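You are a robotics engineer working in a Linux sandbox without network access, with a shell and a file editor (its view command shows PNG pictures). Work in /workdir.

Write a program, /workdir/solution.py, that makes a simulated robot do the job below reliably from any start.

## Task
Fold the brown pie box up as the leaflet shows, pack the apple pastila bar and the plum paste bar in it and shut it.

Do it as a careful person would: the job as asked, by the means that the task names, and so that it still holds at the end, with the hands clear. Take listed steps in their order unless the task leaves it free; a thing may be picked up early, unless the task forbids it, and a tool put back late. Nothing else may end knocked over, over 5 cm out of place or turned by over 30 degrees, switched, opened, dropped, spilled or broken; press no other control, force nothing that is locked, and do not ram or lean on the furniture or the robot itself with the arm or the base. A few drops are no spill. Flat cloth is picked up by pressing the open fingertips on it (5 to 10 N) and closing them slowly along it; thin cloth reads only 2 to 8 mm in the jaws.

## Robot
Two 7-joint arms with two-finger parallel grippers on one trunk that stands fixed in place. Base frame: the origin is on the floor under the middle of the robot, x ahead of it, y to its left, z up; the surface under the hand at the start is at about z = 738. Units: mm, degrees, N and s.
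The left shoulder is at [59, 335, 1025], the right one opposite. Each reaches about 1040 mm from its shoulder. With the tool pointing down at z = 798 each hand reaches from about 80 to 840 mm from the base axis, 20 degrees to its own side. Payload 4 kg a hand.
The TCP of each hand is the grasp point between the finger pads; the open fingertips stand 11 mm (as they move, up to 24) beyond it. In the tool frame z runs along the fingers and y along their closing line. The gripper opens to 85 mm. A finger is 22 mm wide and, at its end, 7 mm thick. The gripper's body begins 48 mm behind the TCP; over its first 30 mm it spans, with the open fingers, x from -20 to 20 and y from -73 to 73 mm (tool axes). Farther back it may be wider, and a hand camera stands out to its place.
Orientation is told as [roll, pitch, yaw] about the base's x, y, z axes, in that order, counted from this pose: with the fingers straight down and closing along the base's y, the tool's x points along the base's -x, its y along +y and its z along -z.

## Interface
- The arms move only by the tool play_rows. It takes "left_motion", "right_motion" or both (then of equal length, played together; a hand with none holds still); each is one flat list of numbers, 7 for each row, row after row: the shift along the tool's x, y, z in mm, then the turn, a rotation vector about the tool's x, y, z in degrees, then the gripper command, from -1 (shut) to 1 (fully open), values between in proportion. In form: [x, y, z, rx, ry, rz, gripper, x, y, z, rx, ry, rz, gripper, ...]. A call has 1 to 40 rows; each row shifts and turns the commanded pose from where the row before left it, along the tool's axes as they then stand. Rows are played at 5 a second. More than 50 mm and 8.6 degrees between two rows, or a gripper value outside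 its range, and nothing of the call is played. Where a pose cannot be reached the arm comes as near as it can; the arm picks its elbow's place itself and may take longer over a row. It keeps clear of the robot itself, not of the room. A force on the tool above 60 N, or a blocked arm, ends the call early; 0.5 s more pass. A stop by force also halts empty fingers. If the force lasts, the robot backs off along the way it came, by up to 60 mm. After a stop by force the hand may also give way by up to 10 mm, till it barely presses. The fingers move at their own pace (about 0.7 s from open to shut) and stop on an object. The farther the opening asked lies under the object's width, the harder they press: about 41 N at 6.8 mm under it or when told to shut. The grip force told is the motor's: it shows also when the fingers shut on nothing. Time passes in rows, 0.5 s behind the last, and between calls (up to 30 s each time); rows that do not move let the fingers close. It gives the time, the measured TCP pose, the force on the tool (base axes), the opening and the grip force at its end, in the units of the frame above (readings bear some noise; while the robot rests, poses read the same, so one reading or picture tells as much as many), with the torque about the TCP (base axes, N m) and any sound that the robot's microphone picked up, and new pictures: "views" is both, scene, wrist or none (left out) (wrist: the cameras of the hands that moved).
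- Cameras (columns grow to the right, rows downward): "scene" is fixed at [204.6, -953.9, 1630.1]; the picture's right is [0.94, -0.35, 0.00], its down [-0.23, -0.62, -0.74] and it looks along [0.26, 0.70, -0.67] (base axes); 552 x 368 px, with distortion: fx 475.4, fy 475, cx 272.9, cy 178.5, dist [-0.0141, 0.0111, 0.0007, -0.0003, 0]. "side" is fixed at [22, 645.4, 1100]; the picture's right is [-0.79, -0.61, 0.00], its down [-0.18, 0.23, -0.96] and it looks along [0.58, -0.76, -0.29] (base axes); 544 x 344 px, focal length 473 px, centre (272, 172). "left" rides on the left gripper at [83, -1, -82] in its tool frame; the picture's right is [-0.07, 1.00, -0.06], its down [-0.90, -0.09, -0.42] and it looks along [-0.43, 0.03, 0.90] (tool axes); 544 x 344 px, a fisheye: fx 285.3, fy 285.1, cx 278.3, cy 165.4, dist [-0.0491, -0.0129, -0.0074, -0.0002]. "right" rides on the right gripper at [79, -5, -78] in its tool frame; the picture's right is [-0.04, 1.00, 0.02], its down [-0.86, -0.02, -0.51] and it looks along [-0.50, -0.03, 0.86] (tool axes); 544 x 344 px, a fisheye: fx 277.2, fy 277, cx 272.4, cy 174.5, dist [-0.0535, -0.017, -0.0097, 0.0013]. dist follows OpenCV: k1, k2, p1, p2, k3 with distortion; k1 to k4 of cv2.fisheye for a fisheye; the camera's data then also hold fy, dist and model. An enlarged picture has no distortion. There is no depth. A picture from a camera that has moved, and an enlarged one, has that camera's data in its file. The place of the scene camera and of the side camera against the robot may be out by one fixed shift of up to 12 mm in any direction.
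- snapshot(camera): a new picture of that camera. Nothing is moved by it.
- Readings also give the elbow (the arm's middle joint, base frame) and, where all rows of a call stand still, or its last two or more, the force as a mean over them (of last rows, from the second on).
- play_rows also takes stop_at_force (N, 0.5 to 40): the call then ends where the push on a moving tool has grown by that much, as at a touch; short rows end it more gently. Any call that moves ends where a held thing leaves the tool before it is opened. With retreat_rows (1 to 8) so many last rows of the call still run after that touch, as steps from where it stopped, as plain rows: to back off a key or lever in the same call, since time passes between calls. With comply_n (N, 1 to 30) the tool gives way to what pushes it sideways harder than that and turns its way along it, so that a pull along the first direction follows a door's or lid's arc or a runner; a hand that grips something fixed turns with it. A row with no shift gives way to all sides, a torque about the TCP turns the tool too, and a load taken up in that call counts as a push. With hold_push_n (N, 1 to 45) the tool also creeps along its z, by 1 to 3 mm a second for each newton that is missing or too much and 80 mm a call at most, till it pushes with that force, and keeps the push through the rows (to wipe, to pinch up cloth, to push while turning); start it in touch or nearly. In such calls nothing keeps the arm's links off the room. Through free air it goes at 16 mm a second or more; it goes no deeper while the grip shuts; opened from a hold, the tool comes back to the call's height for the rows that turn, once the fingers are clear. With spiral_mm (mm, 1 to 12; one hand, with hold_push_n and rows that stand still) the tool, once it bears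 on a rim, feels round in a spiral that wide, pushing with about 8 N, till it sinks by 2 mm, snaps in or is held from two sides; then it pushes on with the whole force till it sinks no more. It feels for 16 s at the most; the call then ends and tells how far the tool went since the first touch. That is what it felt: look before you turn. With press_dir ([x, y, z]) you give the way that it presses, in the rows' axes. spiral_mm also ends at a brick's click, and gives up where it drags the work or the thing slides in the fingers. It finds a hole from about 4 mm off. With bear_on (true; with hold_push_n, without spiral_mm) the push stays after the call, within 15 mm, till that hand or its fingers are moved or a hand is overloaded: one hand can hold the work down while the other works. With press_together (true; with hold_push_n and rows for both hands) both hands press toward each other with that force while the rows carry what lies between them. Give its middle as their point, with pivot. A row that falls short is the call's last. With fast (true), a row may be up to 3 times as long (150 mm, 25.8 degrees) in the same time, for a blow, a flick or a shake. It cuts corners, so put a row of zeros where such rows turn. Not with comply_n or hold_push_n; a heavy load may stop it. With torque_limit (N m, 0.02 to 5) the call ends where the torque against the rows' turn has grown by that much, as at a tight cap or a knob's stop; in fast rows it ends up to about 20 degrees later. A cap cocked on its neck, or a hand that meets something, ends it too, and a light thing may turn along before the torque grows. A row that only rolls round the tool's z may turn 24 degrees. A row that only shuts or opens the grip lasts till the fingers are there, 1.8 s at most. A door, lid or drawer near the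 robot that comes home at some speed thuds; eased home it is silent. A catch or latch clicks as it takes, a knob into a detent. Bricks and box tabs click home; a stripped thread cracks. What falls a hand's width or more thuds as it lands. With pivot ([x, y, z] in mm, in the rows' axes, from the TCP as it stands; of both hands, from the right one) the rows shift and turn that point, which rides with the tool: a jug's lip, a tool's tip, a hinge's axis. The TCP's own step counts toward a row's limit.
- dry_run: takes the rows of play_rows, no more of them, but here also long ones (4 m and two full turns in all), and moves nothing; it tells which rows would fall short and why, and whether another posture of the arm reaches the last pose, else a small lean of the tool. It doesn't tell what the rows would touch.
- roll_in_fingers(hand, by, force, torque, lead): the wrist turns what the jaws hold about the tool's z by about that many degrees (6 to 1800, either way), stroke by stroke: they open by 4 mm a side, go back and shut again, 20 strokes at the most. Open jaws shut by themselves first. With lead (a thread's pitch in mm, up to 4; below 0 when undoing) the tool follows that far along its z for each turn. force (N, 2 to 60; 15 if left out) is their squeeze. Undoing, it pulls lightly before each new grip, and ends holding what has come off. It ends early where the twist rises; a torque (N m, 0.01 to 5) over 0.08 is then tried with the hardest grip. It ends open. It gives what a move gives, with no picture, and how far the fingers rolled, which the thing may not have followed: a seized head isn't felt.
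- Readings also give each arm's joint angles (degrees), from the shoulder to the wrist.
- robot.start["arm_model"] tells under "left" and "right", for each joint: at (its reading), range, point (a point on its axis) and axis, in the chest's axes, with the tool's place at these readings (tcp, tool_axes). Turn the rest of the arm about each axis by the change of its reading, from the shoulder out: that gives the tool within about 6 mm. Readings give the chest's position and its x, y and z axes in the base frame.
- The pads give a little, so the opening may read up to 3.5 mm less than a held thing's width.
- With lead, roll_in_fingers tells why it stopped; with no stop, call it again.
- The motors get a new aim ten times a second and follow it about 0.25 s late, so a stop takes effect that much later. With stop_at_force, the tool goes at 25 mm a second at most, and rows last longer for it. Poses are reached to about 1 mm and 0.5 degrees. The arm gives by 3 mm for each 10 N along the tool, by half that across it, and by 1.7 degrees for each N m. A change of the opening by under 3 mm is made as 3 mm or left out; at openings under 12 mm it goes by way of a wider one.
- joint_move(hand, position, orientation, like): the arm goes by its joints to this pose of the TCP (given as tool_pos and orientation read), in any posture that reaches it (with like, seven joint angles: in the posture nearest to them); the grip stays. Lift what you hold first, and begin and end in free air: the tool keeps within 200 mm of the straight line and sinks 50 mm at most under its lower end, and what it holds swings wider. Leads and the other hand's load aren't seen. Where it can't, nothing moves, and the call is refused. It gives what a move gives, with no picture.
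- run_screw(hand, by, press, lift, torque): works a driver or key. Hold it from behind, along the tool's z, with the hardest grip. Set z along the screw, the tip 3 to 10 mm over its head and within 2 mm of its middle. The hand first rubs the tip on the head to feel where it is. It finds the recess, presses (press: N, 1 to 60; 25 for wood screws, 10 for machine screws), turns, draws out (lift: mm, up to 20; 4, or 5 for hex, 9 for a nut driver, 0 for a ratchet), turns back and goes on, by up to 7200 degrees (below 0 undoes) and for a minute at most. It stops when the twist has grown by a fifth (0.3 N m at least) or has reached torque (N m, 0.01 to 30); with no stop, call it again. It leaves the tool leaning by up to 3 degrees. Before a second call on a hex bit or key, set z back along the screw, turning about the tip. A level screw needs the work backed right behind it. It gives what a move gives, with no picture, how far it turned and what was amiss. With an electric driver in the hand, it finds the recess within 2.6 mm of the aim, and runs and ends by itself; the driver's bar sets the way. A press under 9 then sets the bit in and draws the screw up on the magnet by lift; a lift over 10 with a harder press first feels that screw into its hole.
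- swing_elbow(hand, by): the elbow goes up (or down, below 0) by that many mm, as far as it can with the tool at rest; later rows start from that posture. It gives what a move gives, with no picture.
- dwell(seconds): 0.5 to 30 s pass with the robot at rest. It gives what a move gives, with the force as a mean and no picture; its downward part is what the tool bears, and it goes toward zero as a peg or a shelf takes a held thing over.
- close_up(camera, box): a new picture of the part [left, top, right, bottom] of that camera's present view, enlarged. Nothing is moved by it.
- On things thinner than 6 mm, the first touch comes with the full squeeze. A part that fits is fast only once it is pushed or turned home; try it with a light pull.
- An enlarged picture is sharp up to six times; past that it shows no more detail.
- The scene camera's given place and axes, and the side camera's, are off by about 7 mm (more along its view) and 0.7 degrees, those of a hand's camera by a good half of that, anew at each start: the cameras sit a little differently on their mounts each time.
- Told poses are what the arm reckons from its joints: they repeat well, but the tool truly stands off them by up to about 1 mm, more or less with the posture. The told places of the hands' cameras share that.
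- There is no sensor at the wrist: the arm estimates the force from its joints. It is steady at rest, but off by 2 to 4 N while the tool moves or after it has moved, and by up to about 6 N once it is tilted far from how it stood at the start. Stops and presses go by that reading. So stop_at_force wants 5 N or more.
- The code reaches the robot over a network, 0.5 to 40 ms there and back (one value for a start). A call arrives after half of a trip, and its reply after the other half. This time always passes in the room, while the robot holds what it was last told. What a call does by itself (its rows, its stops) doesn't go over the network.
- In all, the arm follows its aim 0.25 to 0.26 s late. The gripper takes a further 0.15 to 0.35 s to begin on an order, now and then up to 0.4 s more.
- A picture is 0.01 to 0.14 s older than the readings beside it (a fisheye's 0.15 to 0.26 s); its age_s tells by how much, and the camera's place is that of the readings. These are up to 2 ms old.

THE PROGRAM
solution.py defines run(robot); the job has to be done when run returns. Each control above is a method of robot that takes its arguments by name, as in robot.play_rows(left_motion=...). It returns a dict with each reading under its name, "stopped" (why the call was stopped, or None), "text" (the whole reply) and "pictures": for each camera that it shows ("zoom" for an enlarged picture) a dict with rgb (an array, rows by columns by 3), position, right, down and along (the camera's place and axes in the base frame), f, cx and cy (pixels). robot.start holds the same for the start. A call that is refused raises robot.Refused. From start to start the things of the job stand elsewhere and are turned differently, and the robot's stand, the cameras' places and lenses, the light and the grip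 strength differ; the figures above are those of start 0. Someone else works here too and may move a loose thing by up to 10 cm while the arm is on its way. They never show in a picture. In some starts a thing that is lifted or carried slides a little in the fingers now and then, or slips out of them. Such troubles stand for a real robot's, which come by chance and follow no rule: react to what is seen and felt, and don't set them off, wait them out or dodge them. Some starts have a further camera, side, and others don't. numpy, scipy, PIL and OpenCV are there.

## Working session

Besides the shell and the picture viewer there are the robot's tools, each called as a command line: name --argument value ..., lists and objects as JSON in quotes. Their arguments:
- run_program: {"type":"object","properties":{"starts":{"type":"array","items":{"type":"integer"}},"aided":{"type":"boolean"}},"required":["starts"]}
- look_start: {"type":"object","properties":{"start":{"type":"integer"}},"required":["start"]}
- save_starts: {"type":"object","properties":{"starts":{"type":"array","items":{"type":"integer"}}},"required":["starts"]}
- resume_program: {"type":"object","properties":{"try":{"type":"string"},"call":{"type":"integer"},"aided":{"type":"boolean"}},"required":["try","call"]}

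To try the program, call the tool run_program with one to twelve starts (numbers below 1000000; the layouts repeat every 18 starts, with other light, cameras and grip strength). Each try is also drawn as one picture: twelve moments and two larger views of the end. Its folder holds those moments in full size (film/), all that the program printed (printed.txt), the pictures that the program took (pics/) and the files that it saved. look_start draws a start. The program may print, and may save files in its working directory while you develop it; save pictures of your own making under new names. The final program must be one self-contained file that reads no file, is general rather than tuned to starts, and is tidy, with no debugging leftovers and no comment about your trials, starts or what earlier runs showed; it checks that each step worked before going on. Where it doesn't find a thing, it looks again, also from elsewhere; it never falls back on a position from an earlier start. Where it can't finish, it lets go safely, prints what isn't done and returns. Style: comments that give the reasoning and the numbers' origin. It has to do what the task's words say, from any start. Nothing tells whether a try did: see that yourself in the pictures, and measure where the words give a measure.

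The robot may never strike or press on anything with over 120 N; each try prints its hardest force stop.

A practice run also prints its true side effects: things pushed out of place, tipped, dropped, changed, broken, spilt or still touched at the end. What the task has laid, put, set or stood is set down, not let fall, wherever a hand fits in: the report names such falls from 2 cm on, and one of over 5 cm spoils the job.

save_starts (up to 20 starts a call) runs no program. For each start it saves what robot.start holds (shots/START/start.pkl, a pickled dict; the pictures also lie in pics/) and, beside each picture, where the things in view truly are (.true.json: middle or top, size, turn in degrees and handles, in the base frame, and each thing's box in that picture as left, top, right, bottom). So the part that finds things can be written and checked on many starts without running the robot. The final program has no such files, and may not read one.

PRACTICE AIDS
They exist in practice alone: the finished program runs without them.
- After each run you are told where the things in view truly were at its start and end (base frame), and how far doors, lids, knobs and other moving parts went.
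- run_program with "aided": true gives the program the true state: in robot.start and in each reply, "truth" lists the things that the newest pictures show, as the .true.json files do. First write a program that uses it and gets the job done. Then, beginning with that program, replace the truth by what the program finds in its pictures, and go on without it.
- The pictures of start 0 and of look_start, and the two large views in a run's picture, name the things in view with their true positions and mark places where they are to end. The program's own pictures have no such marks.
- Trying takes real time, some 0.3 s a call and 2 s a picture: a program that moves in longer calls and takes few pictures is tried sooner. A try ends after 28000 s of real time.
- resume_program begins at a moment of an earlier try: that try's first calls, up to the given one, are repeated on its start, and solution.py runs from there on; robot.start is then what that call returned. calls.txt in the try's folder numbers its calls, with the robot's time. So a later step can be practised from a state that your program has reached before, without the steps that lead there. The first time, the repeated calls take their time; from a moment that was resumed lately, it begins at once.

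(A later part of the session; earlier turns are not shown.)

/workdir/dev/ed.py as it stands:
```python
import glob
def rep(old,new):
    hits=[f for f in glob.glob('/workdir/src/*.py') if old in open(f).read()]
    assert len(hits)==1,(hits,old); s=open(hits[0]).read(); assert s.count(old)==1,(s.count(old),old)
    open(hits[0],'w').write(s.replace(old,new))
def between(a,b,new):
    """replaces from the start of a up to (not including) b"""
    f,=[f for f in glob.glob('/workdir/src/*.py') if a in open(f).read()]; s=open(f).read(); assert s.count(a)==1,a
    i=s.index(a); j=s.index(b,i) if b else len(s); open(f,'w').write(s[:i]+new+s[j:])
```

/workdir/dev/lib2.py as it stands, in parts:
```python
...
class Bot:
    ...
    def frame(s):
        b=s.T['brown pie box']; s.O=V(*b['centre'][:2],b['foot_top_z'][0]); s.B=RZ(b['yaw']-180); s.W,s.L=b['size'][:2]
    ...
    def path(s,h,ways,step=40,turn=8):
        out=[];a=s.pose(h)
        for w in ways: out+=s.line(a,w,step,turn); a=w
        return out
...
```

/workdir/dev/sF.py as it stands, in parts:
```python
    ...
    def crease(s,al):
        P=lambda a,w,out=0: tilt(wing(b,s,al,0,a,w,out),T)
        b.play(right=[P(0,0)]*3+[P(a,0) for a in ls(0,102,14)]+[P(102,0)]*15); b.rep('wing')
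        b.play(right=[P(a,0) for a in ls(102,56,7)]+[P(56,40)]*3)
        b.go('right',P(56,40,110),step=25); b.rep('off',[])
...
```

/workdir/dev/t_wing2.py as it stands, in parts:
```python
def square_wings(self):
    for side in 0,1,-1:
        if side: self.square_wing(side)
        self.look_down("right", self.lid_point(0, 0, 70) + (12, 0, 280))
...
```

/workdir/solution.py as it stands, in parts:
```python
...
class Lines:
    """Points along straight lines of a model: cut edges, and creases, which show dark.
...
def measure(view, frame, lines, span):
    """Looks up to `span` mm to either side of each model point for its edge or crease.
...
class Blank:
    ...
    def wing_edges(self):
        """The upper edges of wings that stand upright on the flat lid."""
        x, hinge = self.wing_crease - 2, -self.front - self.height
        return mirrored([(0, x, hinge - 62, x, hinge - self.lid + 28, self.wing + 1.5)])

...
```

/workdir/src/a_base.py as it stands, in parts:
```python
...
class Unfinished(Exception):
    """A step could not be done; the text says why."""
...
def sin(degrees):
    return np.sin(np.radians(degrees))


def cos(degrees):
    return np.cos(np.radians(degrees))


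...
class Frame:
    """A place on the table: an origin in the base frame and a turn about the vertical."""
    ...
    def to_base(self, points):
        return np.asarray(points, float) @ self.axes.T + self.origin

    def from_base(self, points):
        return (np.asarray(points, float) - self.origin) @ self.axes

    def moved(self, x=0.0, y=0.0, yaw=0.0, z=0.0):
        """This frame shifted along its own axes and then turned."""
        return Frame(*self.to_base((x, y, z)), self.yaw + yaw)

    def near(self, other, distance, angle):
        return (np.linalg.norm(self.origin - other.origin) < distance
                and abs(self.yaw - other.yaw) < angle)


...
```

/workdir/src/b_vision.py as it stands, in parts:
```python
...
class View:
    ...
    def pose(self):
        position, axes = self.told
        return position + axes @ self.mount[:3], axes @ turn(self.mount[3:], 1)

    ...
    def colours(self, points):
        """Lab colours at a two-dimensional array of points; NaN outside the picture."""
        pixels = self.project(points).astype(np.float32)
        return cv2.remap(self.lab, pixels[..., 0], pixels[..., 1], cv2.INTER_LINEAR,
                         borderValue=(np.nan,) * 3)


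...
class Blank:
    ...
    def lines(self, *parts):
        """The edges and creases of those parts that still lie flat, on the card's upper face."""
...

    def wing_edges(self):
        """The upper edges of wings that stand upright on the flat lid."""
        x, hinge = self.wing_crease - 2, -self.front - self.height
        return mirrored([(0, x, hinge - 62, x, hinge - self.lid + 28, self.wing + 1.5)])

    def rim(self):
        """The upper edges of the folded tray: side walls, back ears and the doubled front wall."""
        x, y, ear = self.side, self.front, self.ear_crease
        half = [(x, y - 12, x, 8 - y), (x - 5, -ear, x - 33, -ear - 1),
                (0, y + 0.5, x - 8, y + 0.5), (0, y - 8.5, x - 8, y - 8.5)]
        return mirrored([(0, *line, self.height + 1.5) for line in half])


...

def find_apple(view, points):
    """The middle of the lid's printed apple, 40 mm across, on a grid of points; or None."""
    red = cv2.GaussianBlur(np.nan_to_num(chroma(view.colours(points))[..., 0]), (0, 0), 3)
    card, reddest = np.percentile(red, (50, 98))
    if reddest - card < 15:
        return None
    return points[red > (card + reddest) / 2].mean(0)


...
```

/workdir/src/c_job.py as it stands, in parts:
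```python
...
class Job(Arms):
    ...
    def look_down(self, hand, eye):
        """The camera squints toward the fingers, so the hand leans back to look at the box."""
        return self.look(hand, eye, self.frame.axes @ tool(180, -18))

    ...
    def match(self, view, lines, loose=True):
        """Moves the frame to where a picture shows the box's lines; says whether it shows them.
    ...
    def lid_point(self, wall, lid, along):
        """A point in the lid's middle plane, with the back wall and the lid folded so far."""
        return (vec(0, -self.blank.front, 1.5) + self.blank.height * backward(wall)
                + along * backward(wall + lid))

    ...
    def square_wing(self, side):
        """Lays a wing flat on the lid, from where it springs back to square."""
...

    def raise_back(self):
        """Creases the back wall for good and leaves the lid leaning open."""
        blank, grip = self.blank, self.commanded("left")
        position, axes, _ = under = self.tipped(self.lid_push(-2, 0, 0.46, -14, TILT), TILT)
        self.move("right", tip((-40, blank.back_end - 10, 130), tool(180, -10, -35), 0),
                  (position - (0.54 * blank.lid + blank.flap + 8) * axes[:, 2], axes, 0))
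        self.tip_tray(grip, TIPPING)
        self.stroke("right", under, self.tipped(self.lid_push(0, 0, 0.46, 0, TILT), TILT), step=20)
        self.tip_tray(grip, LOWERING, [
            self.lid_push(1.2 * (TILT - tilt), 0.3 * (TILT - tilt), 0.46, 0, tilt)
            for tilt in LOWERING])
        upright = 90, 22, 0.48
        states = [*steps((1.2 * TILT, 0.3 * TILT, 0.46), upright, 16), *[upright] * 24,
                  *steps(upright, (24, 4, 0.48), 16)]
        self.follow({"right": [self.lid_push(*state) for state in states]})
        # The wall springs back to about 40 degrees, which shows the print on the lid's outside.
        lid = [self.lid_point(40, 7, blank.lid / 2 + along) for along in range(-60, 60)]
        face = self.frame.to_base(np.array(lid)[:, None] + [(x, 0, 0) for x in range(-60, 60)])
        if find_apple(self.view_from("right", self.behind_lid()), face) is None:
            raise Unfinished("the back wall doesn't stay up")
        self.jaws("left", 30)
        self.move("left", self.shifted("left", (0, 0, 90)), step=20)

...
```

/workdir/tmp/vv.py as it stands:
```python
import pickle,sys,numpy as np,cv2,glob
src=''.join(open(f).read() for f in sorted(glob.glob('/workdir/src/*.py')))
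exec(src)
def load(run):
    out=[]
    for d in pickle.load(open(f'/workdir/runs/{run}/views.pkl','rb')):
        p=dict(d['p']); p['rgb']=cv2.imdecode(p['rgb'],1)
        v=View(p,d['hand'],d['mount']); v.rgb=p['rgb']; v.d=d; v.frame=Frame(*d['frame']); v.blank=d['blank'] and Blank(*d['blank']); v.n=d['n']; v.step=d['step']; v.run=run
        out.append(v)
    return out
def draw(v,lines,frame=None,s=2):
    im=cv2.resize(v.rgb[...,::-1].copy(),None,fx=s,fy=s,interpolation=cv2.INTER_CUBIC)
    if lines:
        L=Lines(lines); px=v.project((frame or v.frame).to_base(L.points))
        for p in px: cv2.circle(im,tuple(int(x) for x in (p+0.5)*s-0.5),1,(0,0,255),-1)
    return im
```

resume_program --try "068_start45" --call 157 --aided true

```text
start 45: the program ran to its end; ended at 528 s after 13 calls; force stops 0; side effects: pie box front is still touched; pie box inner is still touched; picture: runs/069_start45/film.png
truly, at the start (base frame, mm): brown pie box middle [623.0, -236.0, 747.0], turned 172.0 degrees; apple pastila bar middle [591.0, 150.0, 764.0], turned 125.0 degrees; brown pie box inside top [623.0, -237.0, 748.0], turned 172.0 degrees; plum paste bar middle [558.0, 79.0, 764.0], turned -57.0 degrees; sweets board middle [577.0, 118.0, 751.0], turned 48.0 degrees; brown pie box right side middle [519.0, -221.0, 747.0], turned to -0.0 degrees (shut 90.0, open 0.0); brown pie box right front ear middle [533.0, -122.0, 747.0], turned to -0.0 degrees (shut 90.0, open 0.0); brown pie box right back ear middle [505.0, -315.0, 747.0], turned to 0.0 degrees (shut 90.0, open 0.0); brown pie box inner wall middle [645.0, -87.0, 747.0], turned to 0.0 degrees (shut 90.0, open 0.0); brown pie box wall top middle [641.0, -113.0, 747.0],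 turned to -0.0 degrees (shut 90.0, open 0.0); brown pie box front wall middle [637.0, -140.0, 747.0], turned to -0.0 degrees (shut 90.0, open 0.0); brown pie box back wall middle [610.0, -331.0, 747.0], turned to -0.0 degrees (shut 90.0, open 0.0); brown pie box right lid wing middle [502.0, -410.0, 747.0], turned to 0.0 degrees (shut 90.0, open 0.0); brown pie box lid middle [597.0, -421.0, 747.0], turned to 0.0 degrees (shut 90.0, open 0.0)
truly, at the end (base frame, mm): brown pie box middle [556.0, -170.0, 747.0], turned 168.0 degrees; apple pastila bar middle [591.0, 150.0, 764.0], turned 125.0 degrees; brown pie box inside top [556.0, -171.0, 748.0], turned 168.0 degrees; plum paste bar middle [558.0, 79.0, 764.0], turned -57.0 degrees; brown pie box right front ear middle [521.0, -92.0, 771.0], turned to 89.6 degrees (shut 90.0, open 0.0); brown pie box wall top middle [570.0, -103.0, 794.0], turned to 94.1 degrees (shut 90.0, open 0.0); brown pie box front wall middle [571.0, -99.0, 771.0], turned to 89.6 degrees (shut 90.0, open 0.0); brown pie box inner wall middle [570.0, -106.0, 770.0], turned to 86.5 degrees (shut 90.0, open 0.0); brown pie box right side middle [476.0, -153.0, 771.0], turned to 89.8 degrees (shut 90.0, open 0.0); brown pie box left front ear middle [620.0, -113.0, 771.0], turned to 89.6 degrees (shut 90.0, open 0.0); brown pie box right back ear middle [488.0, -227.0, 771.0], turned to 87.1 degrees (shut 90.0, open 0.0); brown pie box left side middle [636.0, -187.0, 771.0], turned to 89.8 degrees (shut 90.0, open 0.0); brown pie box right lid wing middle [442.0, -338.0, 774.0], turned to 91.2 degrees (shut 90.0, open 0.0); brown pie box lid flap middle [502.0, -428.0, 777.0], turned to 53.7 degrees (shut 90.0, open 0.0); brown pie box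 lid middle [517.0, -352.0, 755.0], turned to -0.6 degrees (shut 90.0, open 0.0); brown pie box left back ear middle [595.0, -250.0, 771.0], turned to 86.7 degrees (shut 90.0, open 0.0)
truly, parts that move: brown pie box right side turns from 90 (shut) to 0 (open) degrees: -0 at the start, -0 to 161.3 on the way, 89.8 at the end; brown pie box right front ear turns from 90 (shut) to 0 (open) degrees: -0 at the start, -78.9 to 149.9 on the way, 89.6 at the end; brown pie box right back ear turns from 90 (shut) to 0 (open) degrees: 0 at the start, -78.9 to 150.1 on the way, 87.1 at the end; brown pie box inner wall turns from 90 (shut) to 0 (open) degrees: 0 at the start, -0.6 to 107.1 on the way, 86.5 at the end; brown pie box wall top turns from 90 (shut) to 0 (open) degrees: -0 at the start, -0.6 to 97.1 on the way, 94.1 at the end; brown pie box front wall turns from 90 (shut) to 0 (open) degrees: -0 at the start, -0.4 to 90.5 on the way, 89.6 at the end; brown pie box back wall turns from 90 (shut) to 0 (open) degrees: -0 at the start, -1.9 to 84.3 on the way, 3.9 at the end; brown pie box right lid wing turns from 90 (shut) to 0 (open) degrees: 0 at the start, -0.3 to 171.7 on the way, 91.2 at the end
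ns90 fs90 nfe90 ffe90 nbe87 fbe87 fw90 wt94 iw86 bw4 nw91 fwg93 flap54; DONE
```

```bash
cd /workdir && cat > tmp/a.py <<'EOF'
exec(open('/workdir/tmp/vv.py').read())
ims=[]
for v in load('069_start45'):
    T=v.d['T']; ims.append(draw(v,v.blank.wing_edges(),s=1))
    for span in 8,10,12:
        off,d=measure(v,v.frame,Lines(v.blank.wing_edges()),span)
        print(span,[round(T['brown pie box '+k]['now']) for k in('left lid wing','right lid wing','back wall')],np.median(off.reshape(2,-1),1).round(1),np.median(d.reshape(2,-1),1).round(1))
cv2.imwrite('tmp/m.png',np.hstack(ims))
EOF
python3 tmp/a.py
```

```text
Traceback (most recent call last):
  File "/workdir/tmp/a.py", line 7, in <module>
    print(span,[round(T['brown pie box '+k]['now']) for k in('left lid wing','right lid wing','back wall')],np.median(off.reshape(2,-1),1).round(1),np.median(d.reshape(2,-1),1).round(1))
                      ~^^^^^^^^^^^^^^^^^^^^
KeyError: 'brown pie box back wall'
```

View /workdir/tmp/m.png

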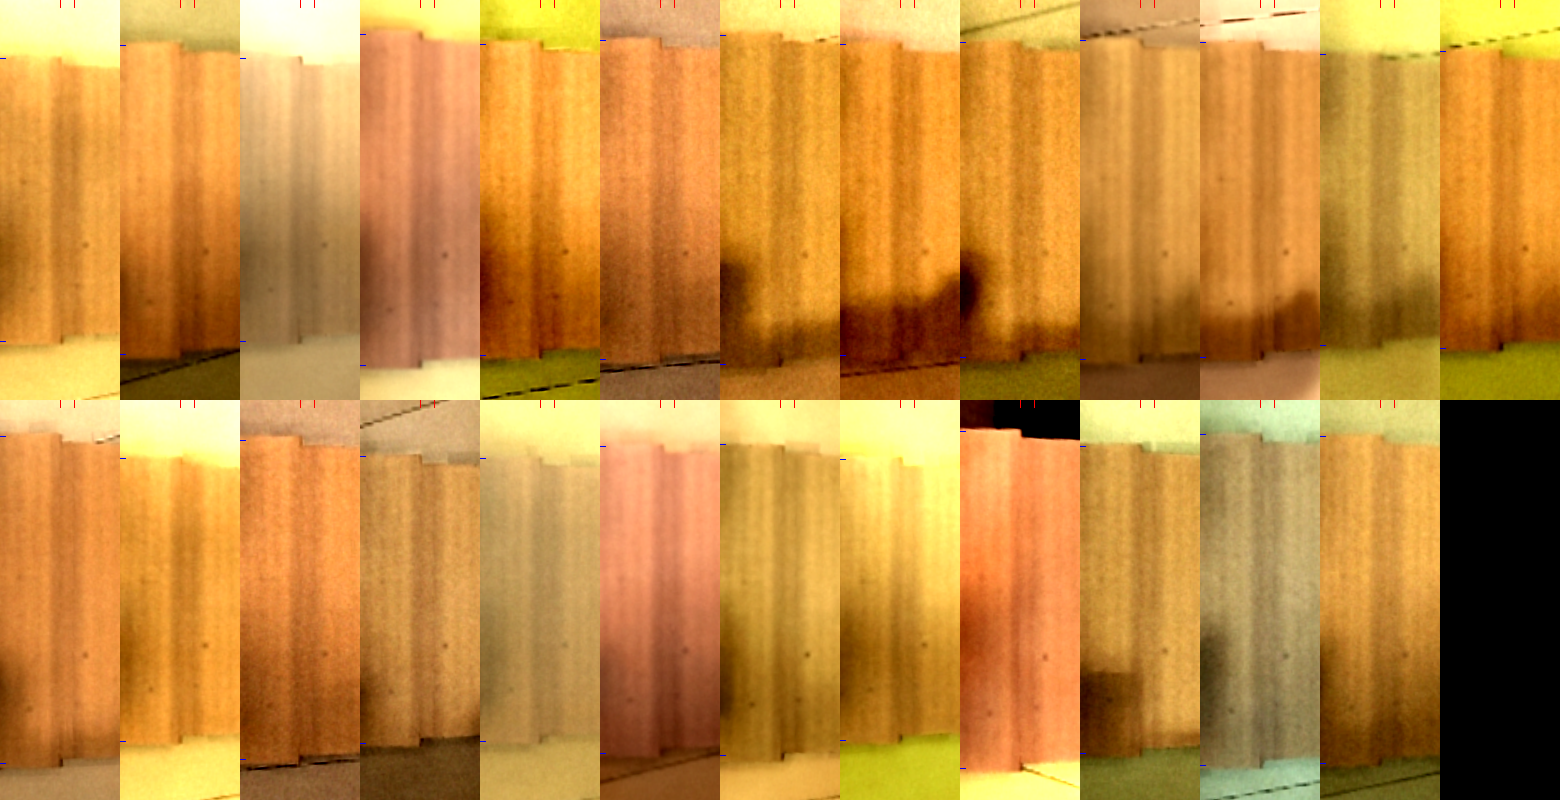

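```bash
cd /workdir && cat > tmp/a.py <<'EOF'
exec(open('/workdir/tmp/vv.py').read())
ims=[]
for v in load('069_start45'):
    T=v.d['T']; ims.append(draw(v,v.blank.wing_edges(),s=1))
    for span in 8,10,12:
        off,d=measure(v,v.frame,Lines(v.blank.wing_edges()),span)
        print(span,[round(T.get('brown pie box '+k,{}).get('now',-1)) for k in('left lid wing','right lid wing','back wall')],np.median(off.reshape(2,-1),1).round(1),np.median(d.reshape(2,-1),1).round(1))
cv2.imwrite('tmp/m.png',np.hstack(ims))
EOF
python3 tmp/a.py
```

```text
8 [56, 56, -1] [-3.8 -6.6] [3.4 5.5]
10 [56, 56, -1] [-3.8 -6.6] [3.4 5.5]
12 [56, 56, -1] [-3.8 -6.6] [3.4 5.5]
8 [93, 56, 4] [ 3. -7.] [8.3 6.3]
10 [93, 56, 4] [ 3. -7.] [8.3 6.3]
12 [93, 56, 4] [ 3. -7.] [8.3 6.3]
8 [93, 91, 4] [3.3 6.9] [8.8 8. ]
10 [93, 91, 4] [3.3 6.9] [8.8 8. ]
12 [93, 91, 4] [3.3 6.9] [8.8 8. ]
```

View /workdir/tmp/m.png

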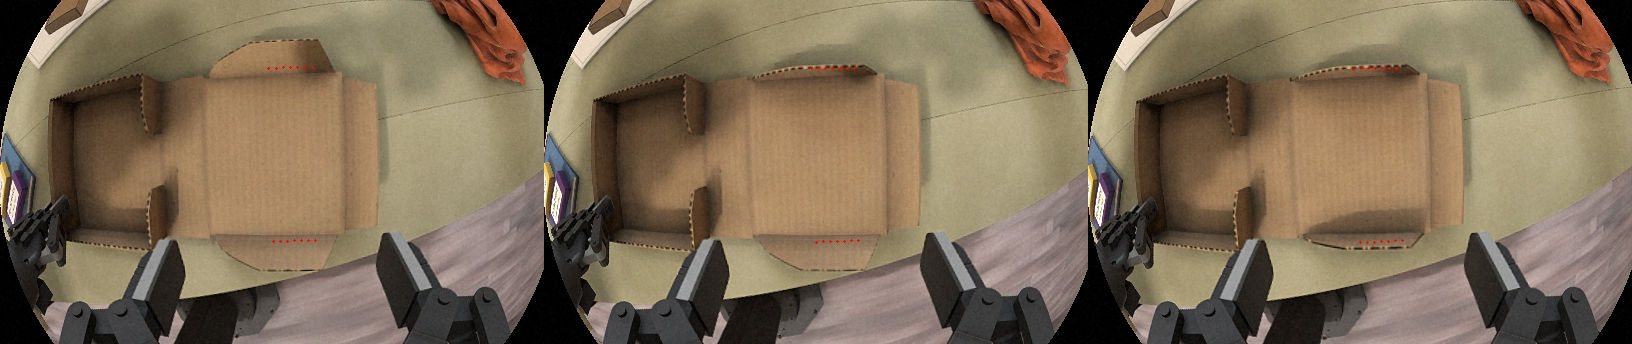

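```bash
cd /workdir && PYTHONPATH=dev python3 - <<'EOF'
from ed import *
between('''    def wing_edges(self):''','''    def rim(self):''','')
rep('''def find_apple(view, points):''','''def find_cut_edge(view, points):
    """Which row of a grid of points runs along a cut edge: its flutes show as dashes."""
    lightness = view.colours(points)[..., 0]
    ripple = (ndimage.gaussian_filter1d(lightness, 1, axis=1)
              - ndimage.gaussian_filter1d(lightness, 4, axis=1))
    return np.nan_to_num(np.median(abs(ripple), axis=1)).argmax()


def find_apple(view, points):''')
between('''    def square_wings(self):''','''    def raise_back(self):''','''    def wing_stands(self, view, side):
        """Whether a wing's edge is over its crease. Half folded, it shows 25 mm farther out."""
        blank, offsets = self.blank, np.arange(-15, 36)
        points = [[self.lid_point(0, 0, along) + (side * (blank.wing_crease + out), 0, blank.wing)
                   for along in np.arange(55, blank.lid - 25)] for out in offsets]
        return offsets[find_cut_edge(view, self.frame.to_base(points))] < 13

    def square_wings(self):
        sides = [1, -1]
        for x in 12, -15, 30:
            for side in sides:
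                self.square_wing(side)
            view = self.look_down("right", self.lid_point(0, 0, 70) + (x, 0, 280))
            sides = [side for side in sides if not self.wing_stands(view, side)]
            if not sides:
                return
        raise Unfinished("a wing doesn't stand up")

''')
EOF
cat > tmp/a.py <<'EOF'
exec(open('/workdir/tmp/vv.py').read())
import os
runs=[os.path.basename(os.path.dirname(f)) for f in sorted(glob.glob('runs/0'+sys.argv[1]+'_*/views.pkl'))]
for r in runs:
    for v in load(r):
        if v.step!='square_wings': continue
        j=object.__new__(Job); j.blank=b=v.blank; j.frame=v.frame; T=v.d['T']; o=[]
        for side in 1,-1:
            offsets=np.arange(-15,36)
            P=v.frame.to_base([[j.lid_point(0,0,a)+(side*(b.wing_crease+out),0,b.wing) for a in np.arange(55,b.lid-25)] for out in offsets])
            L=v.colours(P)[...,0]; rp=np.nan_to_num(np.median(abs(ndimage.gaussian_filter1d(L,1,axis=1)-ndimage.gaussian_filter1d(L,4,axis=1)),axis=1)); k=rp.argmax()
            o.append(f'{offsets[k]:3d} {rp[k]:.1f}/{rp[abs(offsets-offsets[k])>5].max():.1f} {j.wing_stands(v,side)}')
        print(r,[round(T.get('brown pie box '+k,{}).get('now',-1)) for k in('left lid wing','right lid wing')],o)
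EOF
python3 tmp/a.py '6[89]'
```

```text
068_start36 [93, 94] [' -1 7.4/0.5 True', ' -1 6.4/0.4 True']
068_start37 [93, 94] ['  0 8.5/0.5 True', ' -4 6.0/0.6 True']
068_start38 [95, 95] [' -3 7.2/0.4 True', ' -1 7.6/0.5 True']
068_start38 [100, 93] [' -8 7.0/0.3 True', '  0 7.5/0.7 True']
068_start40 [94, 94] [' -2 5.6/0.4 True', '  0 4.6/0.5 True']
068_start40 [99, 100] [' -6 5.7/0.3 True', ' -4 5.1/0.3 True']
068_start41 [95, 95] [' -4 6.8/0.3 True', '  1 7.1/1.9 True']
068_start42 [94, 95] [' -4 6.2/0.6 True', ' -1 4.6/0.4 True']
068_start43 [95, 95] [' -2 6.1/0.4 True', ' -3 5.4/0.6 True']
068_start45 [93, 93] ['  2 8.6/0.6 True', '  3 6.7/0.8 True']
069_start45 [56, 56] [' 25 4.2/0.8 False', ' 27 4.1/0.5 False']
069_start45 [93, 56] ['  0 8.8/0.6 True', ' 26 2.7/0.6 False']
069_start45 [93, 91] ['  0 8.2/0.6 True', '  4 6.7/0.8 True']
```

```bash
cd /workdir && nproc && cat > tmp/b.py <<'EOF'
exec(open('/workdir/tmp/vv.py').read())
import os
from multiprocessing import Pool
cv2.setNumThreads(1)
def one(r):
    rng=np.random.default_rng(1); o=[]
    for v in load(r):
        if v.step in('survey','square_wings','raise_back'): continue
        b=v.blank; eye=v.frame.from_base(v.pose()[0])
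        if v.hand=='right': lines=b.lines('front','sides','lid') if eye[1]>-100 else b.lines('lid'); kind='B' if eye[1]>-100 else 'L'
        elif v.step=='raise_front': lines=b.lines('front'); kind='F'
        elif abs(eye[2]-270)<8 and abs(eye[1]-20)<15 and eye[0]>-14: lines=b.rim(); kind='R'
        else: continue
        t=v.d['T']['brown pie box']; true=Frame(*t['centre'][:2],v.frame.origin[2],(t['yaw'])%360-180)
        j=object.__new__(Job); j.blank=b; j.frame=v.frame
        ok=j.match(v,lines,kind!='F'); got=j.frame
        jump=np.linalg.norm(got.origin-v.frame.origin)
        if not ok or jump>15: o.append(f'{v.n}{kind} ok={ok} jump {jump:.0f}/{got.yaw-v.frame.yaw:.0f}')
        if ok and not got.near(true,6,2): o.append(f'{v.n}{kind} err {np.linalg.norm(got.origin-true.origin):.0f}/{got.yaw-true.yaw:.1f}')
        if kind!='F' and rng.random()<.5:
            a=rng.uniform(0,360); d=rng.uniform(15,100); j.frame=got.moved(d*cos(a),d*sin(a),rng.uniform(-25,25))
            ok=j.match(v,lines)
            if not(ok and j.frame.near(got,3,1.5)): o.append(f'{v.n}{kind} MOVED{d:.0f} ok={ok} err {np.linalg.norm(got.origin-j.frame.origin):.0f}')
    return r,o
runs=[os.path.basename(os.path.dirname(f)) for p in sys.argv[1:] for f in sorted(glob.glob(f'runs/{p}_*/views.pkl'))]
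with Pool(4) as p:
    for r,o in p.imap(one,runs): print(r,o,flush=True)
EOF
OMP_NUM_THREADS=1 timeout 560 python3 tmp/b.py 058 059 068
```

```text
2
058_start19 []
058_start20 []
058_start22 []
058_start25 ['22B ok=True jump 16/1']
058_start3 []
058_start8 []
059_start10 []
059_start11 []
059_start12 []
059_start13 []
059_start14 []
059_start15 []
059_start16 []
059_start17 []
059_start19 []
059_start8 []
068_start36 []
068_start37 []
068_start38 []
068_start39 ['22B ok=True jump 17/2', '94F ok=False jump 0/0']
068_start40 []
068_start41 ['23B ok=True jump 23/15']
068_start42 []
068_start43 ['22B ok=True jump 20/2']
068_start45 []
```

```bash
cd /workdir && grep -l "thud\|held thing" runs/05[5-9]*/log.txt runs/06*/log.txt | while read f; do echo "$f DROP=$(grep -c DROP $f)"; grep "thud\|held thing" $f | cut -c1-210 | head -3; done
```

```text
runs/055_start5/log.txt DROP=0
126 press+3 | r p[63 71 60] e[1 -1 -10] F[-4 0 1] g0.0/23 | wt=91 iw=90 heard: click, click stopped in row 6 (left hand): the held thing left the tool; the commanded pose is now the measured one
runs/056_start6/log.txt DROP=0
150 square_wing+23 | r p[56 -223 1] e[1 0 2] F[-1 -0 3] g80.2/1 | fwg=72 stopped in row 2 (right hand): the held thing left the tool; the commanded pose is now the measured one
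165 square_wing+23 | r p[-55 -222 1] e[0 0 2] F[-1 -1 4] g81.3/2 | nw=74 stopped in row 2 (right hand): the held thing left the tool; the commanded pose is now the measured one
167 square_wing+23 | r p[-52 -223 2] e[0 0 1] F[-2 -1 2] g72.8/1 | nw=87 stopped in row 2 (right hand): the held thing left the tool; the commanded pose is now the measured one
runs/058_start20/log.txt DROP=0
111 roll_inner_wall+24 | l p[-36 62 27] e[-0 -5 -1] F[1 1 0] g19.2/13 | wt=37 iw=126 stopped in row 3 (left hand): the held thing left the tool; the commanded pose is now the measured one
runs/058_start25/log.txt DROP=0
110 roll_inner_wall+18 | l p[-41 67 26] e[-0 -1 2] F[-0 -1 -0] g25.2/2 | ns=90 fs=90 fw=89 wt=97 iw=56 stopped in row 8 (left hand): the held thing left the tool; the commanded pose is now the measured one
runs/058_start8/log.txt DROP=0
116 press+3 | r p[58 73 58] e[1 -2 -11] F[-1 -2 3] g0.0/20 | wt=95 iw=86 heard: click, click stopped in row 12 (left hand): the held thing left the tool; the commanded pose is now the measured one
runs/059_start10/log.txt DROP=0
116 roll_inner_wall+18 | l p[-40 65 27] e[-0 -1 3] F[0 0 1] g27.2/2 | ns=90 fs=90 nfe=90 ffe=90 fw=89 wt=96 iw=57 stopped in row 14 (left hand): the held thing left the tool; the commanded pose is now the measu
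125 press+3 | r p[61 79 72] e[1 -0 -0] F[1 3 2] g0.0/35 | stopped in row 2 (left hand): the held thing left the tool; the commanded pose is now the measured one
runs/059_start11/log.txt DROP=0
104 roll_inner_wall+18 | l p[-37 61 25] e[-1 0 0] F[0 -1 2] g25.1/2 | ns=90 fs=90 nfe=90 ffe=90 fw=89 wt=96 iw=60 stopped in row 14 (left hand): the held thing left the tool; the commanded pose is now the measu
runs/059_start12/log.txt DROP=0
110 roll_inner_wall+18 | l p[-35 72 30] e[2 2 5] F[-0 -0 4] g27.9/2 | ns=90 fs=90 fw=88 wt=89 iw=55 stopped in row 7 (left hand): the held thing left the tool; the commanded pose is now the measured one
runs/059_start14/log.txt DROP=0
205 grip_gently+7 | l p[-28 227 16] e[1 0 -0] F[2 -2 -1] g48.4/1 | stopped in row 7 (left hand): the held thing left the tool; the commanded pose is now the measured one
runs/059_start16/log.txt DROP=0
112 press+3 | r p[53 83 65] e[1 -2 -9] F[0 -1 2] g0.0/29 | wt=66 iw=114 brown[2 3 3 1 0] stopped in row 5 (left hand): the held thing left the tool; the commanded pose is now the measured one
runs/059_start17/log.txt DROP=0
104 roll_inner_wall+18 | l p[-39 64 32] e[2 2 7] F[-0 -1 -1] g31.7/4 | ns=90 fs=90 nfe=90 ffe=90 fw=88 wt=97 iw=44 stopped in row 12 (left hand): the held thing left the tool; the commanded pose is now the meas
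runs/059_start8/log.txt DROP=0
105 roll_inner_wall+24 | l p[-38 66 25] e[-0 -4 -2] F[2 0 1] g20.2/16 | wt=91 iw=71 stopped in row 3 (left hand): the held thing left the tool; the commanded pose is now the measured one
runs/060_start16/log.txt DROP=0
112 press+3 | r p[52 84 66] e[0 -1 -8] F[-1 -1 1] g0.0/30 | wt=83 iw=97 heard: click, click stopped in row 7 (left hand): the held thing left the tool; the commanded pose is now the measured one
runs/061_start14/log.txt DROP=0
205 lay_bar+15 | l p[-1 129 47] e[-1 156 -31] F[2 -2 -1] g42.5/0 | plum [-14 175 19 5 25] stopped in row 8 (left hand): the held thing left the tool; the commanded pose is now the measured one
runs/066_start14/log.txt DROP=4
217 lay_bar+5 | l p[-2 120 76] e[-2 92 -1] F[2 -1 -1] g42.5/0 | apple[-0 120 11 -0 0] stopped in row 4 (left hand): the held thing left the tool; the commanded pose is now the measured one
276 grip_gently+7 | l p[2 180 15] e[-0 3 1] F[3 -2 -1] g43.1/1 | stopped in row 10 (left hand): the held thing left the tool; the commanded pose is now the measured one
runs/067_start14/log.txt DROP=4
183 lay_bar+5 | l p[-18 265 78] e[-18 156 1] F[2 -1 -0] g43.1/0 | stopped in row 6 (left hand): the held thing left the tool; the commanded pose is now the measured one
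268 grip_gently+7 | l p[0 142 7] e[-0 0 -0] F[2 -2 -1] g52.1/1 | stopped in row 10 (left hand): the held thing left the tool; the commanded pose is now the measured one
runs/068_start36/log.txt DROP=0
125 roll_inner_wall+18 | l p[-29 68 27] e[1 0 3] F[0 0 -0] g23.5/3 | ns=90 fs=90 fw=89 wt=97 iw=58 stopped in row 8 (left hand): the held thing left the tool; the commanded pose is now the measured one
runs/068_start37/log.txt DROP=0
117 roll_inner_wall+18 | l p[-28 71 26] e[0 -1 2] F[-1 -1 2] g23.5/1 | ffe=89 fw=88 iw=66 stopped in row 8 (left hand): the held thing left the tool; the commanded pose is now the measured one
runs/068_start40/log.txt DROP=0
110 roll_inner_wall+18 | l p[-28 65 25] e[-0 -1 1] F[-0 -3 2] g24.5/2 | fw=89 wt=97 iw=56 stopped in row 7 (left hand): the held thing left the tool; the commanded pose is now the measured one
111 roll_inner_wall+18 | l p[-28 65 25] e[-0 -1 1] F[-1 -2 2] g24.0/2 | stopped in row 1 (left hand): the held thing left the tool; the commanded pose is now the measured one
runs/068_start41/log.txt DROP=0
117 roll_inner_wall+18 | l p[-41 60 28] e[1 -1 4] F[-0 2 3] g25.2/3 | ns=90 fs=90 ffe=90 fw=89 wt=97 iw=57 stopped in row 10 (left hand): the held thing left the tool; the commanded pose is now the measured one
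runs/068_start42/log.txt DROP=0
117 roll_inner_wall+18 | l p[-33 71 30] e[2 1 6] F[-1 1 0] g30.0/2 | ns=89 fs=89 nfe=90 ffe=90 fw=90 wt=90 iw=52 stopped in row 9 (left hand): the held thing left the tool; the commanded pose is now the measure
119 roll_inner_wall+24 | l p[-37 76 27] e[-2 -4 -1] F[1 -1 0] g20.4/12 | wt=94 iw=67 stopped in row 4 (left hand): the held thing left the tool; the commanded pose is now the measured one
226 grip_gently+7 | l p[-116 247 17] e[1 1 -1] F[-0 -1 1] g52.4/0 | stopped in row 10 (left hand): the held thing left the tool; the commanded pose is now the measured one
runs/068_start43/log.txt DROP=0
208 lay_bar+18 | l p[-12 238 48] e[-9 265 -25] F[-0 -3 1] g42.4/0 | stopped in row 5 (left hand): the held thing left the tool; the commanded pose is now the measured one
runs/068_start45/log.txt DROP=0
215 grip_gently+7 | l p[-46 243 14] e[0 0 -1] F[-1 -1 1] g41.9/0 | stopped in row 10 (left hand): the held thing left the tool; the commanded pose is now the measured one
```

```bash
cd /workdir && for s in 36 37 41 42 43 45; do echo "-- $s"; grep "lay_bar\|lower" runs/068_start$s/log.txt | grep -A2 "lay_bar+1[0-9]" | cut -c1-140; done
```

```text
-- 36
203 lay_bar+18 | l p[-1 5 73] e[-1 -0 1] F[0 1 -3] g44.1/18 | apple[0 4 79 -0 0]
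204 lay_bar+25 | l p[0 5 26] e[0 -0 0] F[-2 1 -1] g44.1/19 | apple[1 6 32 -0 0]
205 lower+2 | l p[0 5 11] e[0 -0 1] F[-0 2 -1] g44.1/18 | apple[1 6 17 -0 0]
--
227 lay_bar+18 | l p[0 -23 73] e[0 0 0] F[-0 0 -2] g43.7/2 | plum [1 -23 78 -0 0]
228 lay_bar+25 | l p[0 -23 25] e[0 -0 -0] F[1 1 -0] g43.7/2 | plum [1 -23 31 -0 0]
229 lower+2 | l p[0 -22 11] e[0 1 0] F[-1 1 -1] g43.7/2 | plum [1 -22 16 -0 0]
-- 37
193 lay_bar+18 | l p[1 9 70] e[1 -1 -1] F[-1 2 -5] g44.1/18 | apple[2 9 74 -0 0]
194 lay_bar+25 | l p[0 10 26] e[0 0 -0] F[-2 2 -1] g44.1/18 | apple[1 10 30 -0 0]
195 lower+2 | l p[0 11 10] e[0 0 -0] F[-2 0 -2] g44.1/17 | apple[1 10 14 -0 0]
--
220 lay_bar+18 | l p[0 -20 69] e[0 0 -2] F[-1 -1 -3] g43.5/2 | plum [2 -19 73 -0 0]
221 lay_bar+25 | l p[-0 -20 26] e[-1 0 0] F[-2 2 -1] g43.5/3 | plum [1 -19 31 -0 0]
222 lower+2 | l p[0 -20 11] e[0 -0 0] F[-1 2 -2] g43.5/3 | plum [2 -20 15 -0 0]
-- 41
196 lay_bar+18 | l p[-1 0 77] e[-1 1 1] F[-1 3 0] g44.0/4 | apple[0 0 82 0 0]
197 lay_bar+25 | l p[0 -0 25] e[0 0 -1] F[-1 -1 1] g44.0/3 | apple[2 -1 30 0 0]
198 lower+2 | l p[1 -1 10] e[1 -0 -0] F[1 -1 1] g44.0/3 | apple[2 -1 16 0 0]
--
220 lay_bar+18 | l p[0 -28 77] e[0 0 1] F[-1 2 -0] g43.6/3 | plum [2 -29 82 0 0]
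221 lay_bar+25 | l p[0 -29 27] e[0 -0 1] F[1 1 1] g43.6/3 | plum [2 -29 33 0 1]
222 lower+2 | l p[0 -28 11] e[0 -0 0] F[-1 -0 2] g43.6/4 | plum [2 -28 16 0 1]
-- 42
203 lay_bar+18 | l p[1 13 76] e[1 1 1] F[-0 -0 -1] g44.0/18 | apple[0 12 80 -0 0]
204 lay_bar+25 | l p[-0 12 25] e[-0 0 -1] F[1 0 -0] g44.0/18 | apple[-1 13 29 -0 0]
205 lower+2 | l p[0 12 11] e[0 -0 0] F[2 -1 0] g44.0/18 | apple[-1 12 14 -0 0]
--
234 lay_bar+18 | l p[0 -20 75] e[0 -0 0] F[0 0 -1] g42.0/3 | plum [-0 -20 79 -0 0]
235 lay_bar+25 | l p[-0 -19 25] e[-1 0 -1] F[-1 -0 0] g42.0/3 | plum [-2 -20 29 -0 0]
236 lower+2 | l p[-1 -19 10] e[-1 1 0] F[0 1 1] g42.0/3 | plum [-1 -19 14 -0 0]
-- 43
184 lay_bar+18 | l p[-1 7 72] e[-1 1 -1] F[-0 -1 1] g43.9/4 | apple[1 6 76 0 1]
185 lay_bar+25 | l p[1 6 26] e[1 1 0] F[-0 -3 1] g43.9/3 | apple[2 6 31 0 1]
186 lower+2 | l p[0 6 10] e[0 0 -0] F[-1 -3 1] g43.9/3 | apple[2 6 15 0 1]
--
208 lay_bar+18 | l p[-12 238 48] e[-9 265 -25] F[-0 -3 1] g42.4/0 | stopped in row 5 (left hand): the held thing left the tool; the commande
209 lay_bar+18 | l p[-0 -23 72] e[-0 -0 -1] F[1 -3 3] g42.4/0 |
215 lower+2 | l p[-18 272 28] e[-1 -0 0] F[0 -2 2] g56.4/0 |
217 lower+2 | l p[-19 271 17] e[-1 -0 1] F[0 -2 2] g47.2/0 |
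225 lay_bar+18 | l p[-2 -23 71] e[-2 -0 -2] F[-0 -1 0] g43.6/4 | plum [-1 -23 74 -1 0]
226 lay_bar+25 | l p[0 -22 26] e[0 0 0] F[-1 -2 2] g43.6/3 | plum [1 -23 29 -1 0]
227 lower+2 | l p[1 -22 11] e[1 0 1] F[2 -2 3] g43.6/4 | plum [1 -23 14 -1 0]
-- 45
191 lay_bar+18 | l p[2 1 71] e[2 1 1] F[-1 -2 -1] g44.0/3 | apple[1 1 75 -0 0]
192 lay_bar+25 | l p[-0 -1 25] e[-0 -1 -1] F[0 -2 -0] g44.0/3 | apple[-0 -1 29 -0 0]
193 lower+2 | l p[-0 -0 10] e[-0 -0 -1] F[-0 -1 -1] g44.0/3 | apple[-0 -0 14 -0 0]
--
220 lay_bar+18 | l p[-1 -28 69] e[-1 -0 -1] F[-1 -1 -3] g41.9/3 | plum [-0 -29 72 -0 0]
221 lay_bar+25 | l p[0 -28 25] e[0 -0 -0] F[-3 -2 -0] g41.9/3 | plum [1 -28 29 -0 0]
222 lower+2 | l p[0 -28 10] e[0 -0 0] F[-3 -1 -1] g41.9/3 | plum [1 -28 14 -0 0]
```

```bash
cd /workdir && for s in 36 37 41 42 43 45; do echo "-- $s  max grip $(grep 'fold_ear+' runs/068_start$s/log.txt | grep -o 'g[23]\.[0-9]/[0-9]*' | head -1)"; sed -n '/== pack_apple/,/== shut/p' runs/068_start$s/log.txt | grep "grip_gently\|lay_bar+18\|== pack" | sed -e 's/.*== pack_/\n/' -e 's/^[0-9]* grip_gently.*\] g\([0-9.]*\/[0-9]*\) |/\1/' -e 's/^[0-9]* lay_bar.*\] g\([0-9.]*\/[0-9]*\) |.*/-> \1;/' -e 's/stopped in row \([0-9]*\).*/LEFT@\1/' | tr '\n' ' '; echo; done; sed -n '/^207/,/^216/p' runs/068_start43/log.txt | grep -v "   fit" | cut -c1-150
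```

```text
-- 36  max grip g3.1/20
 apple_bar 45.1/1 45.1/0 apple[-82 345 20 33 0] 44.3/0 44.3/0 44.1/2 44.1/2 44.1/18 -> 44.1/18;  plum_bar 45.1/0 44.3/0 44.3/0 44.1/1 44.1/0 44.1/1 44.1/2 -> 43.7/2; 
-- 37  max grip g3.2/21
 apple_bar 44.7/0 44.7/0 44.1/0 44.1/0 44.1/2 44.1/3 44.1/18 -> 44.1/18;  plum_bar 45.5/1 44.4/0 44.7/0 44.1/0 44.1/0 43.5/1 43.5/2 43.5/2 -> 43.5/2; 
-- 41  max grip g2.8/37
 apple_bar 44.8/0 44.8/0 44.0/0 44.0/0 44.0/0 44.0/3 -> 44.0/4;  plum_bar 44.8/0 44.8/0 44.0/0 44.0/0 44.0/0 43.6/3 43.6/4 -> 43.6/3; 
-- 42  max grip g2.8/22
 apple_bar 45.2/0 44.4/0 44.4/0 44.4/0 44.0/2 44.0/2 44.0/18 -> 44.0/18;  plum_bar 45.2/0 44.4/0 44.4/0 44.0/1 44.0/1 43.5/2 52.4/0 LEFT@10 43.3/1 43.3/1 51.7/0 LEFT@10 42.4/2 46.1/2 LEFT@10 42.4/3 42.0/3 -> 42.0/3; 
-- 43  max grip g2.9/36
 apple_bar 45.2/0 44.5/0 44.5/0 44.5/0 43.9/2 43.9/4 -> 43.9/4;  plum_bar 45.2/0 45.2/0 43.9/0 44.5/0 43.9/2 43.6/3 43.6/4 -> 42.4/0; -> 42.4/0; 45.2/0 44.5/1 44.5/0 44.5/0 43.6/1 43.6/2 43.6/4 -> 43.6/4; 
-- 45  max grip g2.9/33
 apple_bar 45.1/0 44.5/0 apple[-29 320 19 -43 0] 44.5/0 44.5/0 44.0/2 44.0/4 -> 44.0/3;  plum_bar 45.1/1 45.1/0 44.0/0 44.0/0 43.5/2 44.0/1 43.5/3 41.9/0 LEFT@10 42.4/2 42.4/1 41.9/2 41.9/4 -> 41.9/3; 
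207 grip_gently+7 | l p[-16 270 17] e[1 1 1] F[0 -1 4] g43.6/4 |
208 lay_bar+18 | l p[-12 238 48] e[-9 265 -25] F[-0 -3 1] g42.4/0 | stopped in row 5 (left hand): the held thing left the tool; the commanded pose is 
209 lay_bar+18 | l p[-0 -23 72] e[-0 -0 -1] F[1 -3 3] g42.4/0 |
210 pack+14 | l p[-0 -22 73] e[0 0 0] F[1 -3 3] g48.4/0 |
211 pack+15 | l p[-8 -15 143] e[1 0 0] F[-0 -3 2] g48.4/0 |
212 locate+3 | l p[-48 20 159] e[-0 -0 0] F[1 -2 2] g85.2/0 |
213 seek+9 | l p[-16 268 131] e[-1 1 -1] F[0 -2 1] g85.2/0 |
214 pick_bar+6 | l p[-17 272 58] e[1 -0 0] F[-1 -2 2] g56.4/0 |
215 lower+2 | l p[-18 272 28] e[-1 -0 0] F[0 -2 2] g56.4/0 |
216 pick_bar+20 | l p[-18 271 27] e[-1 -1 1] F[0 -1 2] g47.2/0 |
```

```bash
cd /workdir && sed -n '226,228p' runs/068_start42/calls.txt | cut -c1-400; for r in 058_start20 059_start10; do grep -A12 "def grip_gently" runs/$r/solution.py | tail -7 | cut -c1-110; done; for d in runs/058_* runs/059_*; do echo -n "${d:5} F$(grep 'fold_ear+' $d/log.txt | grep -o 'g[23]\.[0-9]/[0-9]*' | head -1 | cut -d/ -f2)"; sed -n '/== pack_apple/,/== shut/p' $d/log.txt | grep "grip_gently\|lay_bar+1[0-9] \|== pack" | sed -e 's/.*== pack_\(.\).*/ \1:/' -e 's/^[0-9]* grip_gently.*\] g\([0-9.]*\/[0-9]*\) |/\1/' -e 's/^[0-9]* lay_bar.*\] g\([0-9.]*\/[0-9]*\) |.*/>\1/' -e 's/stopped in row \([0-9]*\).*/LEFT/' -e 's/ \(apple\|plum \)\[[^]]*\]//g' | tr '\n' ' ' | cut -c1-190; done
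```

```text
226 684.1 s play_rows
227 684.8 s play_rows
228 688.1 s play_rows
        for opening in np.arange(BAR_WIDTH + 1, BAR_WIDTH - 4, -0.4):
            self.follow({"left": [self.shifted("left", opening=opening + 3.5)] * 3
                         + [self.shifted("left", opening=opening)] * 4})
            if self.grip("left") >= 2.3:
                return opening
        return None

        for opening in np.arange(BAR_WIDTH + 1, BAR_WIDTH - 4, -0.4):
            self.follow({"left": [self.shifted("left", opening=opening + 3.5)] * 3
                         + [self.shifted("left", opening=opening)] * 4})
            if self.grip("left") >= 2.3:
                return opening
        return None

058_start19 F34 a: 44.8/0 44.8/0 44.0/0 44.0/0 44.0/3 >44.0/3 >44.0/3 >44.0/4  p: 46.7/0 44.8/3 >44.0/0 46.7/0 44.8/3 >44.0/0 44.8/3 >44.0/0 44.8/3 >44.0/0 45.1/3 >44.0/0 44.8/3 >44.0/0 
058_start20 F19 a: 44.3/0 45.1/0 44.3/0 44.3/0 44.0/2 44.0/3 >44.0/2 >44.0/2 >44.0/2  p: 44.0/0 45.1/0 44.0/0 44.0/0 44.0/1 43.5/2 43.5/2 43.5/3 >43.5/3 >43.5/3 >43.5/4 
058_start22 F24 a: 44.3/0 44.3/0 44.3/0 44.0/1 44.0/0 44.0/2 44.0/19 >44.0/19 >44.0/19 >44.0/20  p: 44.0/0 45.1/0 44.0/0 44.0/0 44.0/2 43.5/2 >43.5/2 >43.5/2 >43.5/2 
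058_start25 F20 a: 44.8/0 44.8/0 44.0/0 44.0/0 44.0/2 >44.0/2 >44.0/2 >44.0/2  p: 44.4/1 44.4/0 44.4/0 44.0/0 44.0/0 43.6/1 43.6/2 43.6/3 >43.6/3 >43.6/3 >43.6/4 
058_start3 F39 a: 44.4/1 44.4/0 44.4/0 44.4/0 44.0/2 44.0/4 >44.0/4 >44.0/4 >44.0/4  p: 44.4/0 44.4/0 44.4/0 44.4/0 44.0/2 43.6/3 >43.6/3 >43.6/3 >43.6/3 
058_start8 F20 a: 43.9/1 45.4/0 43.9/0 43.9/0 43.9/2 43.9/2 >43.9/3 >43.9/2 >43.9/2 
059_start10 F37 a: 44.5/0 44.5/0 44.5/0 44.5/0 44.2/2 44.2/4 >44.2/4 >44.2/4 >44.2/4  p: 44.5/0 44.5/0 44.5/0 44.5/0 43.5/1 43.5/3 >43.5/3 >43.5/3 >43.5/3 
059_start11 F32 a: 44.3/0 44.3/0 44.3/0 44.3/0 44.0/2 44.0/3 >44.0/3 >44.0/3 >44.0/4  p: 44.0/1 44.8/0 44.0/0 44.0/0 44.0/0 43.5/2 >43.5/2 >43.5/2 >43.5/2 
059_start12 F29 a: 46.7/0 44.1/0 44.1/0 44.1/0 44.1/0 44.1/3 >44.1/3 >44.1/3 >44.1/3  p: 44.5/0 44.5/0 44.5/0 44.5/0 44.1/2 43.5/3 >43.5/2 >43.5/2 >43.5/3 
059_start13 F39 a: 44.5/0 44.5/0 44.5/0 44.5/0 43.9/2 43.9/4 >43.9/4 >43.9/4 >43.9/4  p: 44.5/0 44.5/0 44.5/0 44.5/0 43.6/2 43.6/4 >43.6/3 >43.6/3 >43.6/3 
059_start14 F18 a: 44.0/1 45.3/0 44.0/0 44.0/0 44.0/2 44.0/2 44.0/18 >44.0/17 >44.0/18 >44.0/17  p: 44.3/0 44.3/0 44.3/0 44.0/0 44.0/0 44.0/1 48.4/1 LEFT 43.7/4 >43.7/4 >43.7/4 >43.7/4 
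059_start15 F28 a: 44.4/0 44.4/0 44.4/0 44.4/0 44.0/2 44.0/3 >44.0/3 >44.0/3 >44.0/3  p: 44.4/0 44.4/0 44.4/0 44.4/0 43.6/1 43.6/2 43.6/3 >43.6/2 >43.6/3 >43.6/3 
059_start16 F31 a: 44.6/0 44.6/0 44.6/0 44.6/0 43.9/2 43.9/4 >43.9/3 >43.9/3 >43.9/4  p: 44.6/0 45.2/0 43.9/0 43.9/0 43.9/0 43.6/2 43.6/3 >43.6/3 >43.6/3 >43.6/3 
059_start17 F32 a: 46.8/0 43.9/1 43.9/0 43.9/0 43.9/0 43.9/3 >43.9/4 >43.9/3 >43.9/3  p: 44.5/0 44.5/0 44.5/0 44.5/0 43.9/2 43.7/3 >43.7/2 >43.7/2 >43.7/3 
059_start19 F34 a: 44.3/0 44.3/0 44.3/0 44.3/0 44.0/2 44.0/3 >44.0/3 >44.0/4 >44.0/3  p: 44.3/1 44.3/0 44.3/0 43.5/1 44.0/1 43.5/2 >43.5/3 >43.5/2 >43.5/2 
059_start8 F21 a: 43.9/0 45.4/0 44.3/0 44.3/0 43.9/2 43.9/3 >43.9/2 >43.9/2 >43.9/2  p: 44.3/0 44.3/0 44.3/0 44.3/0 43.9/1 43.6/2 >43.6/2 >43.6/2 >43.6/2 
```

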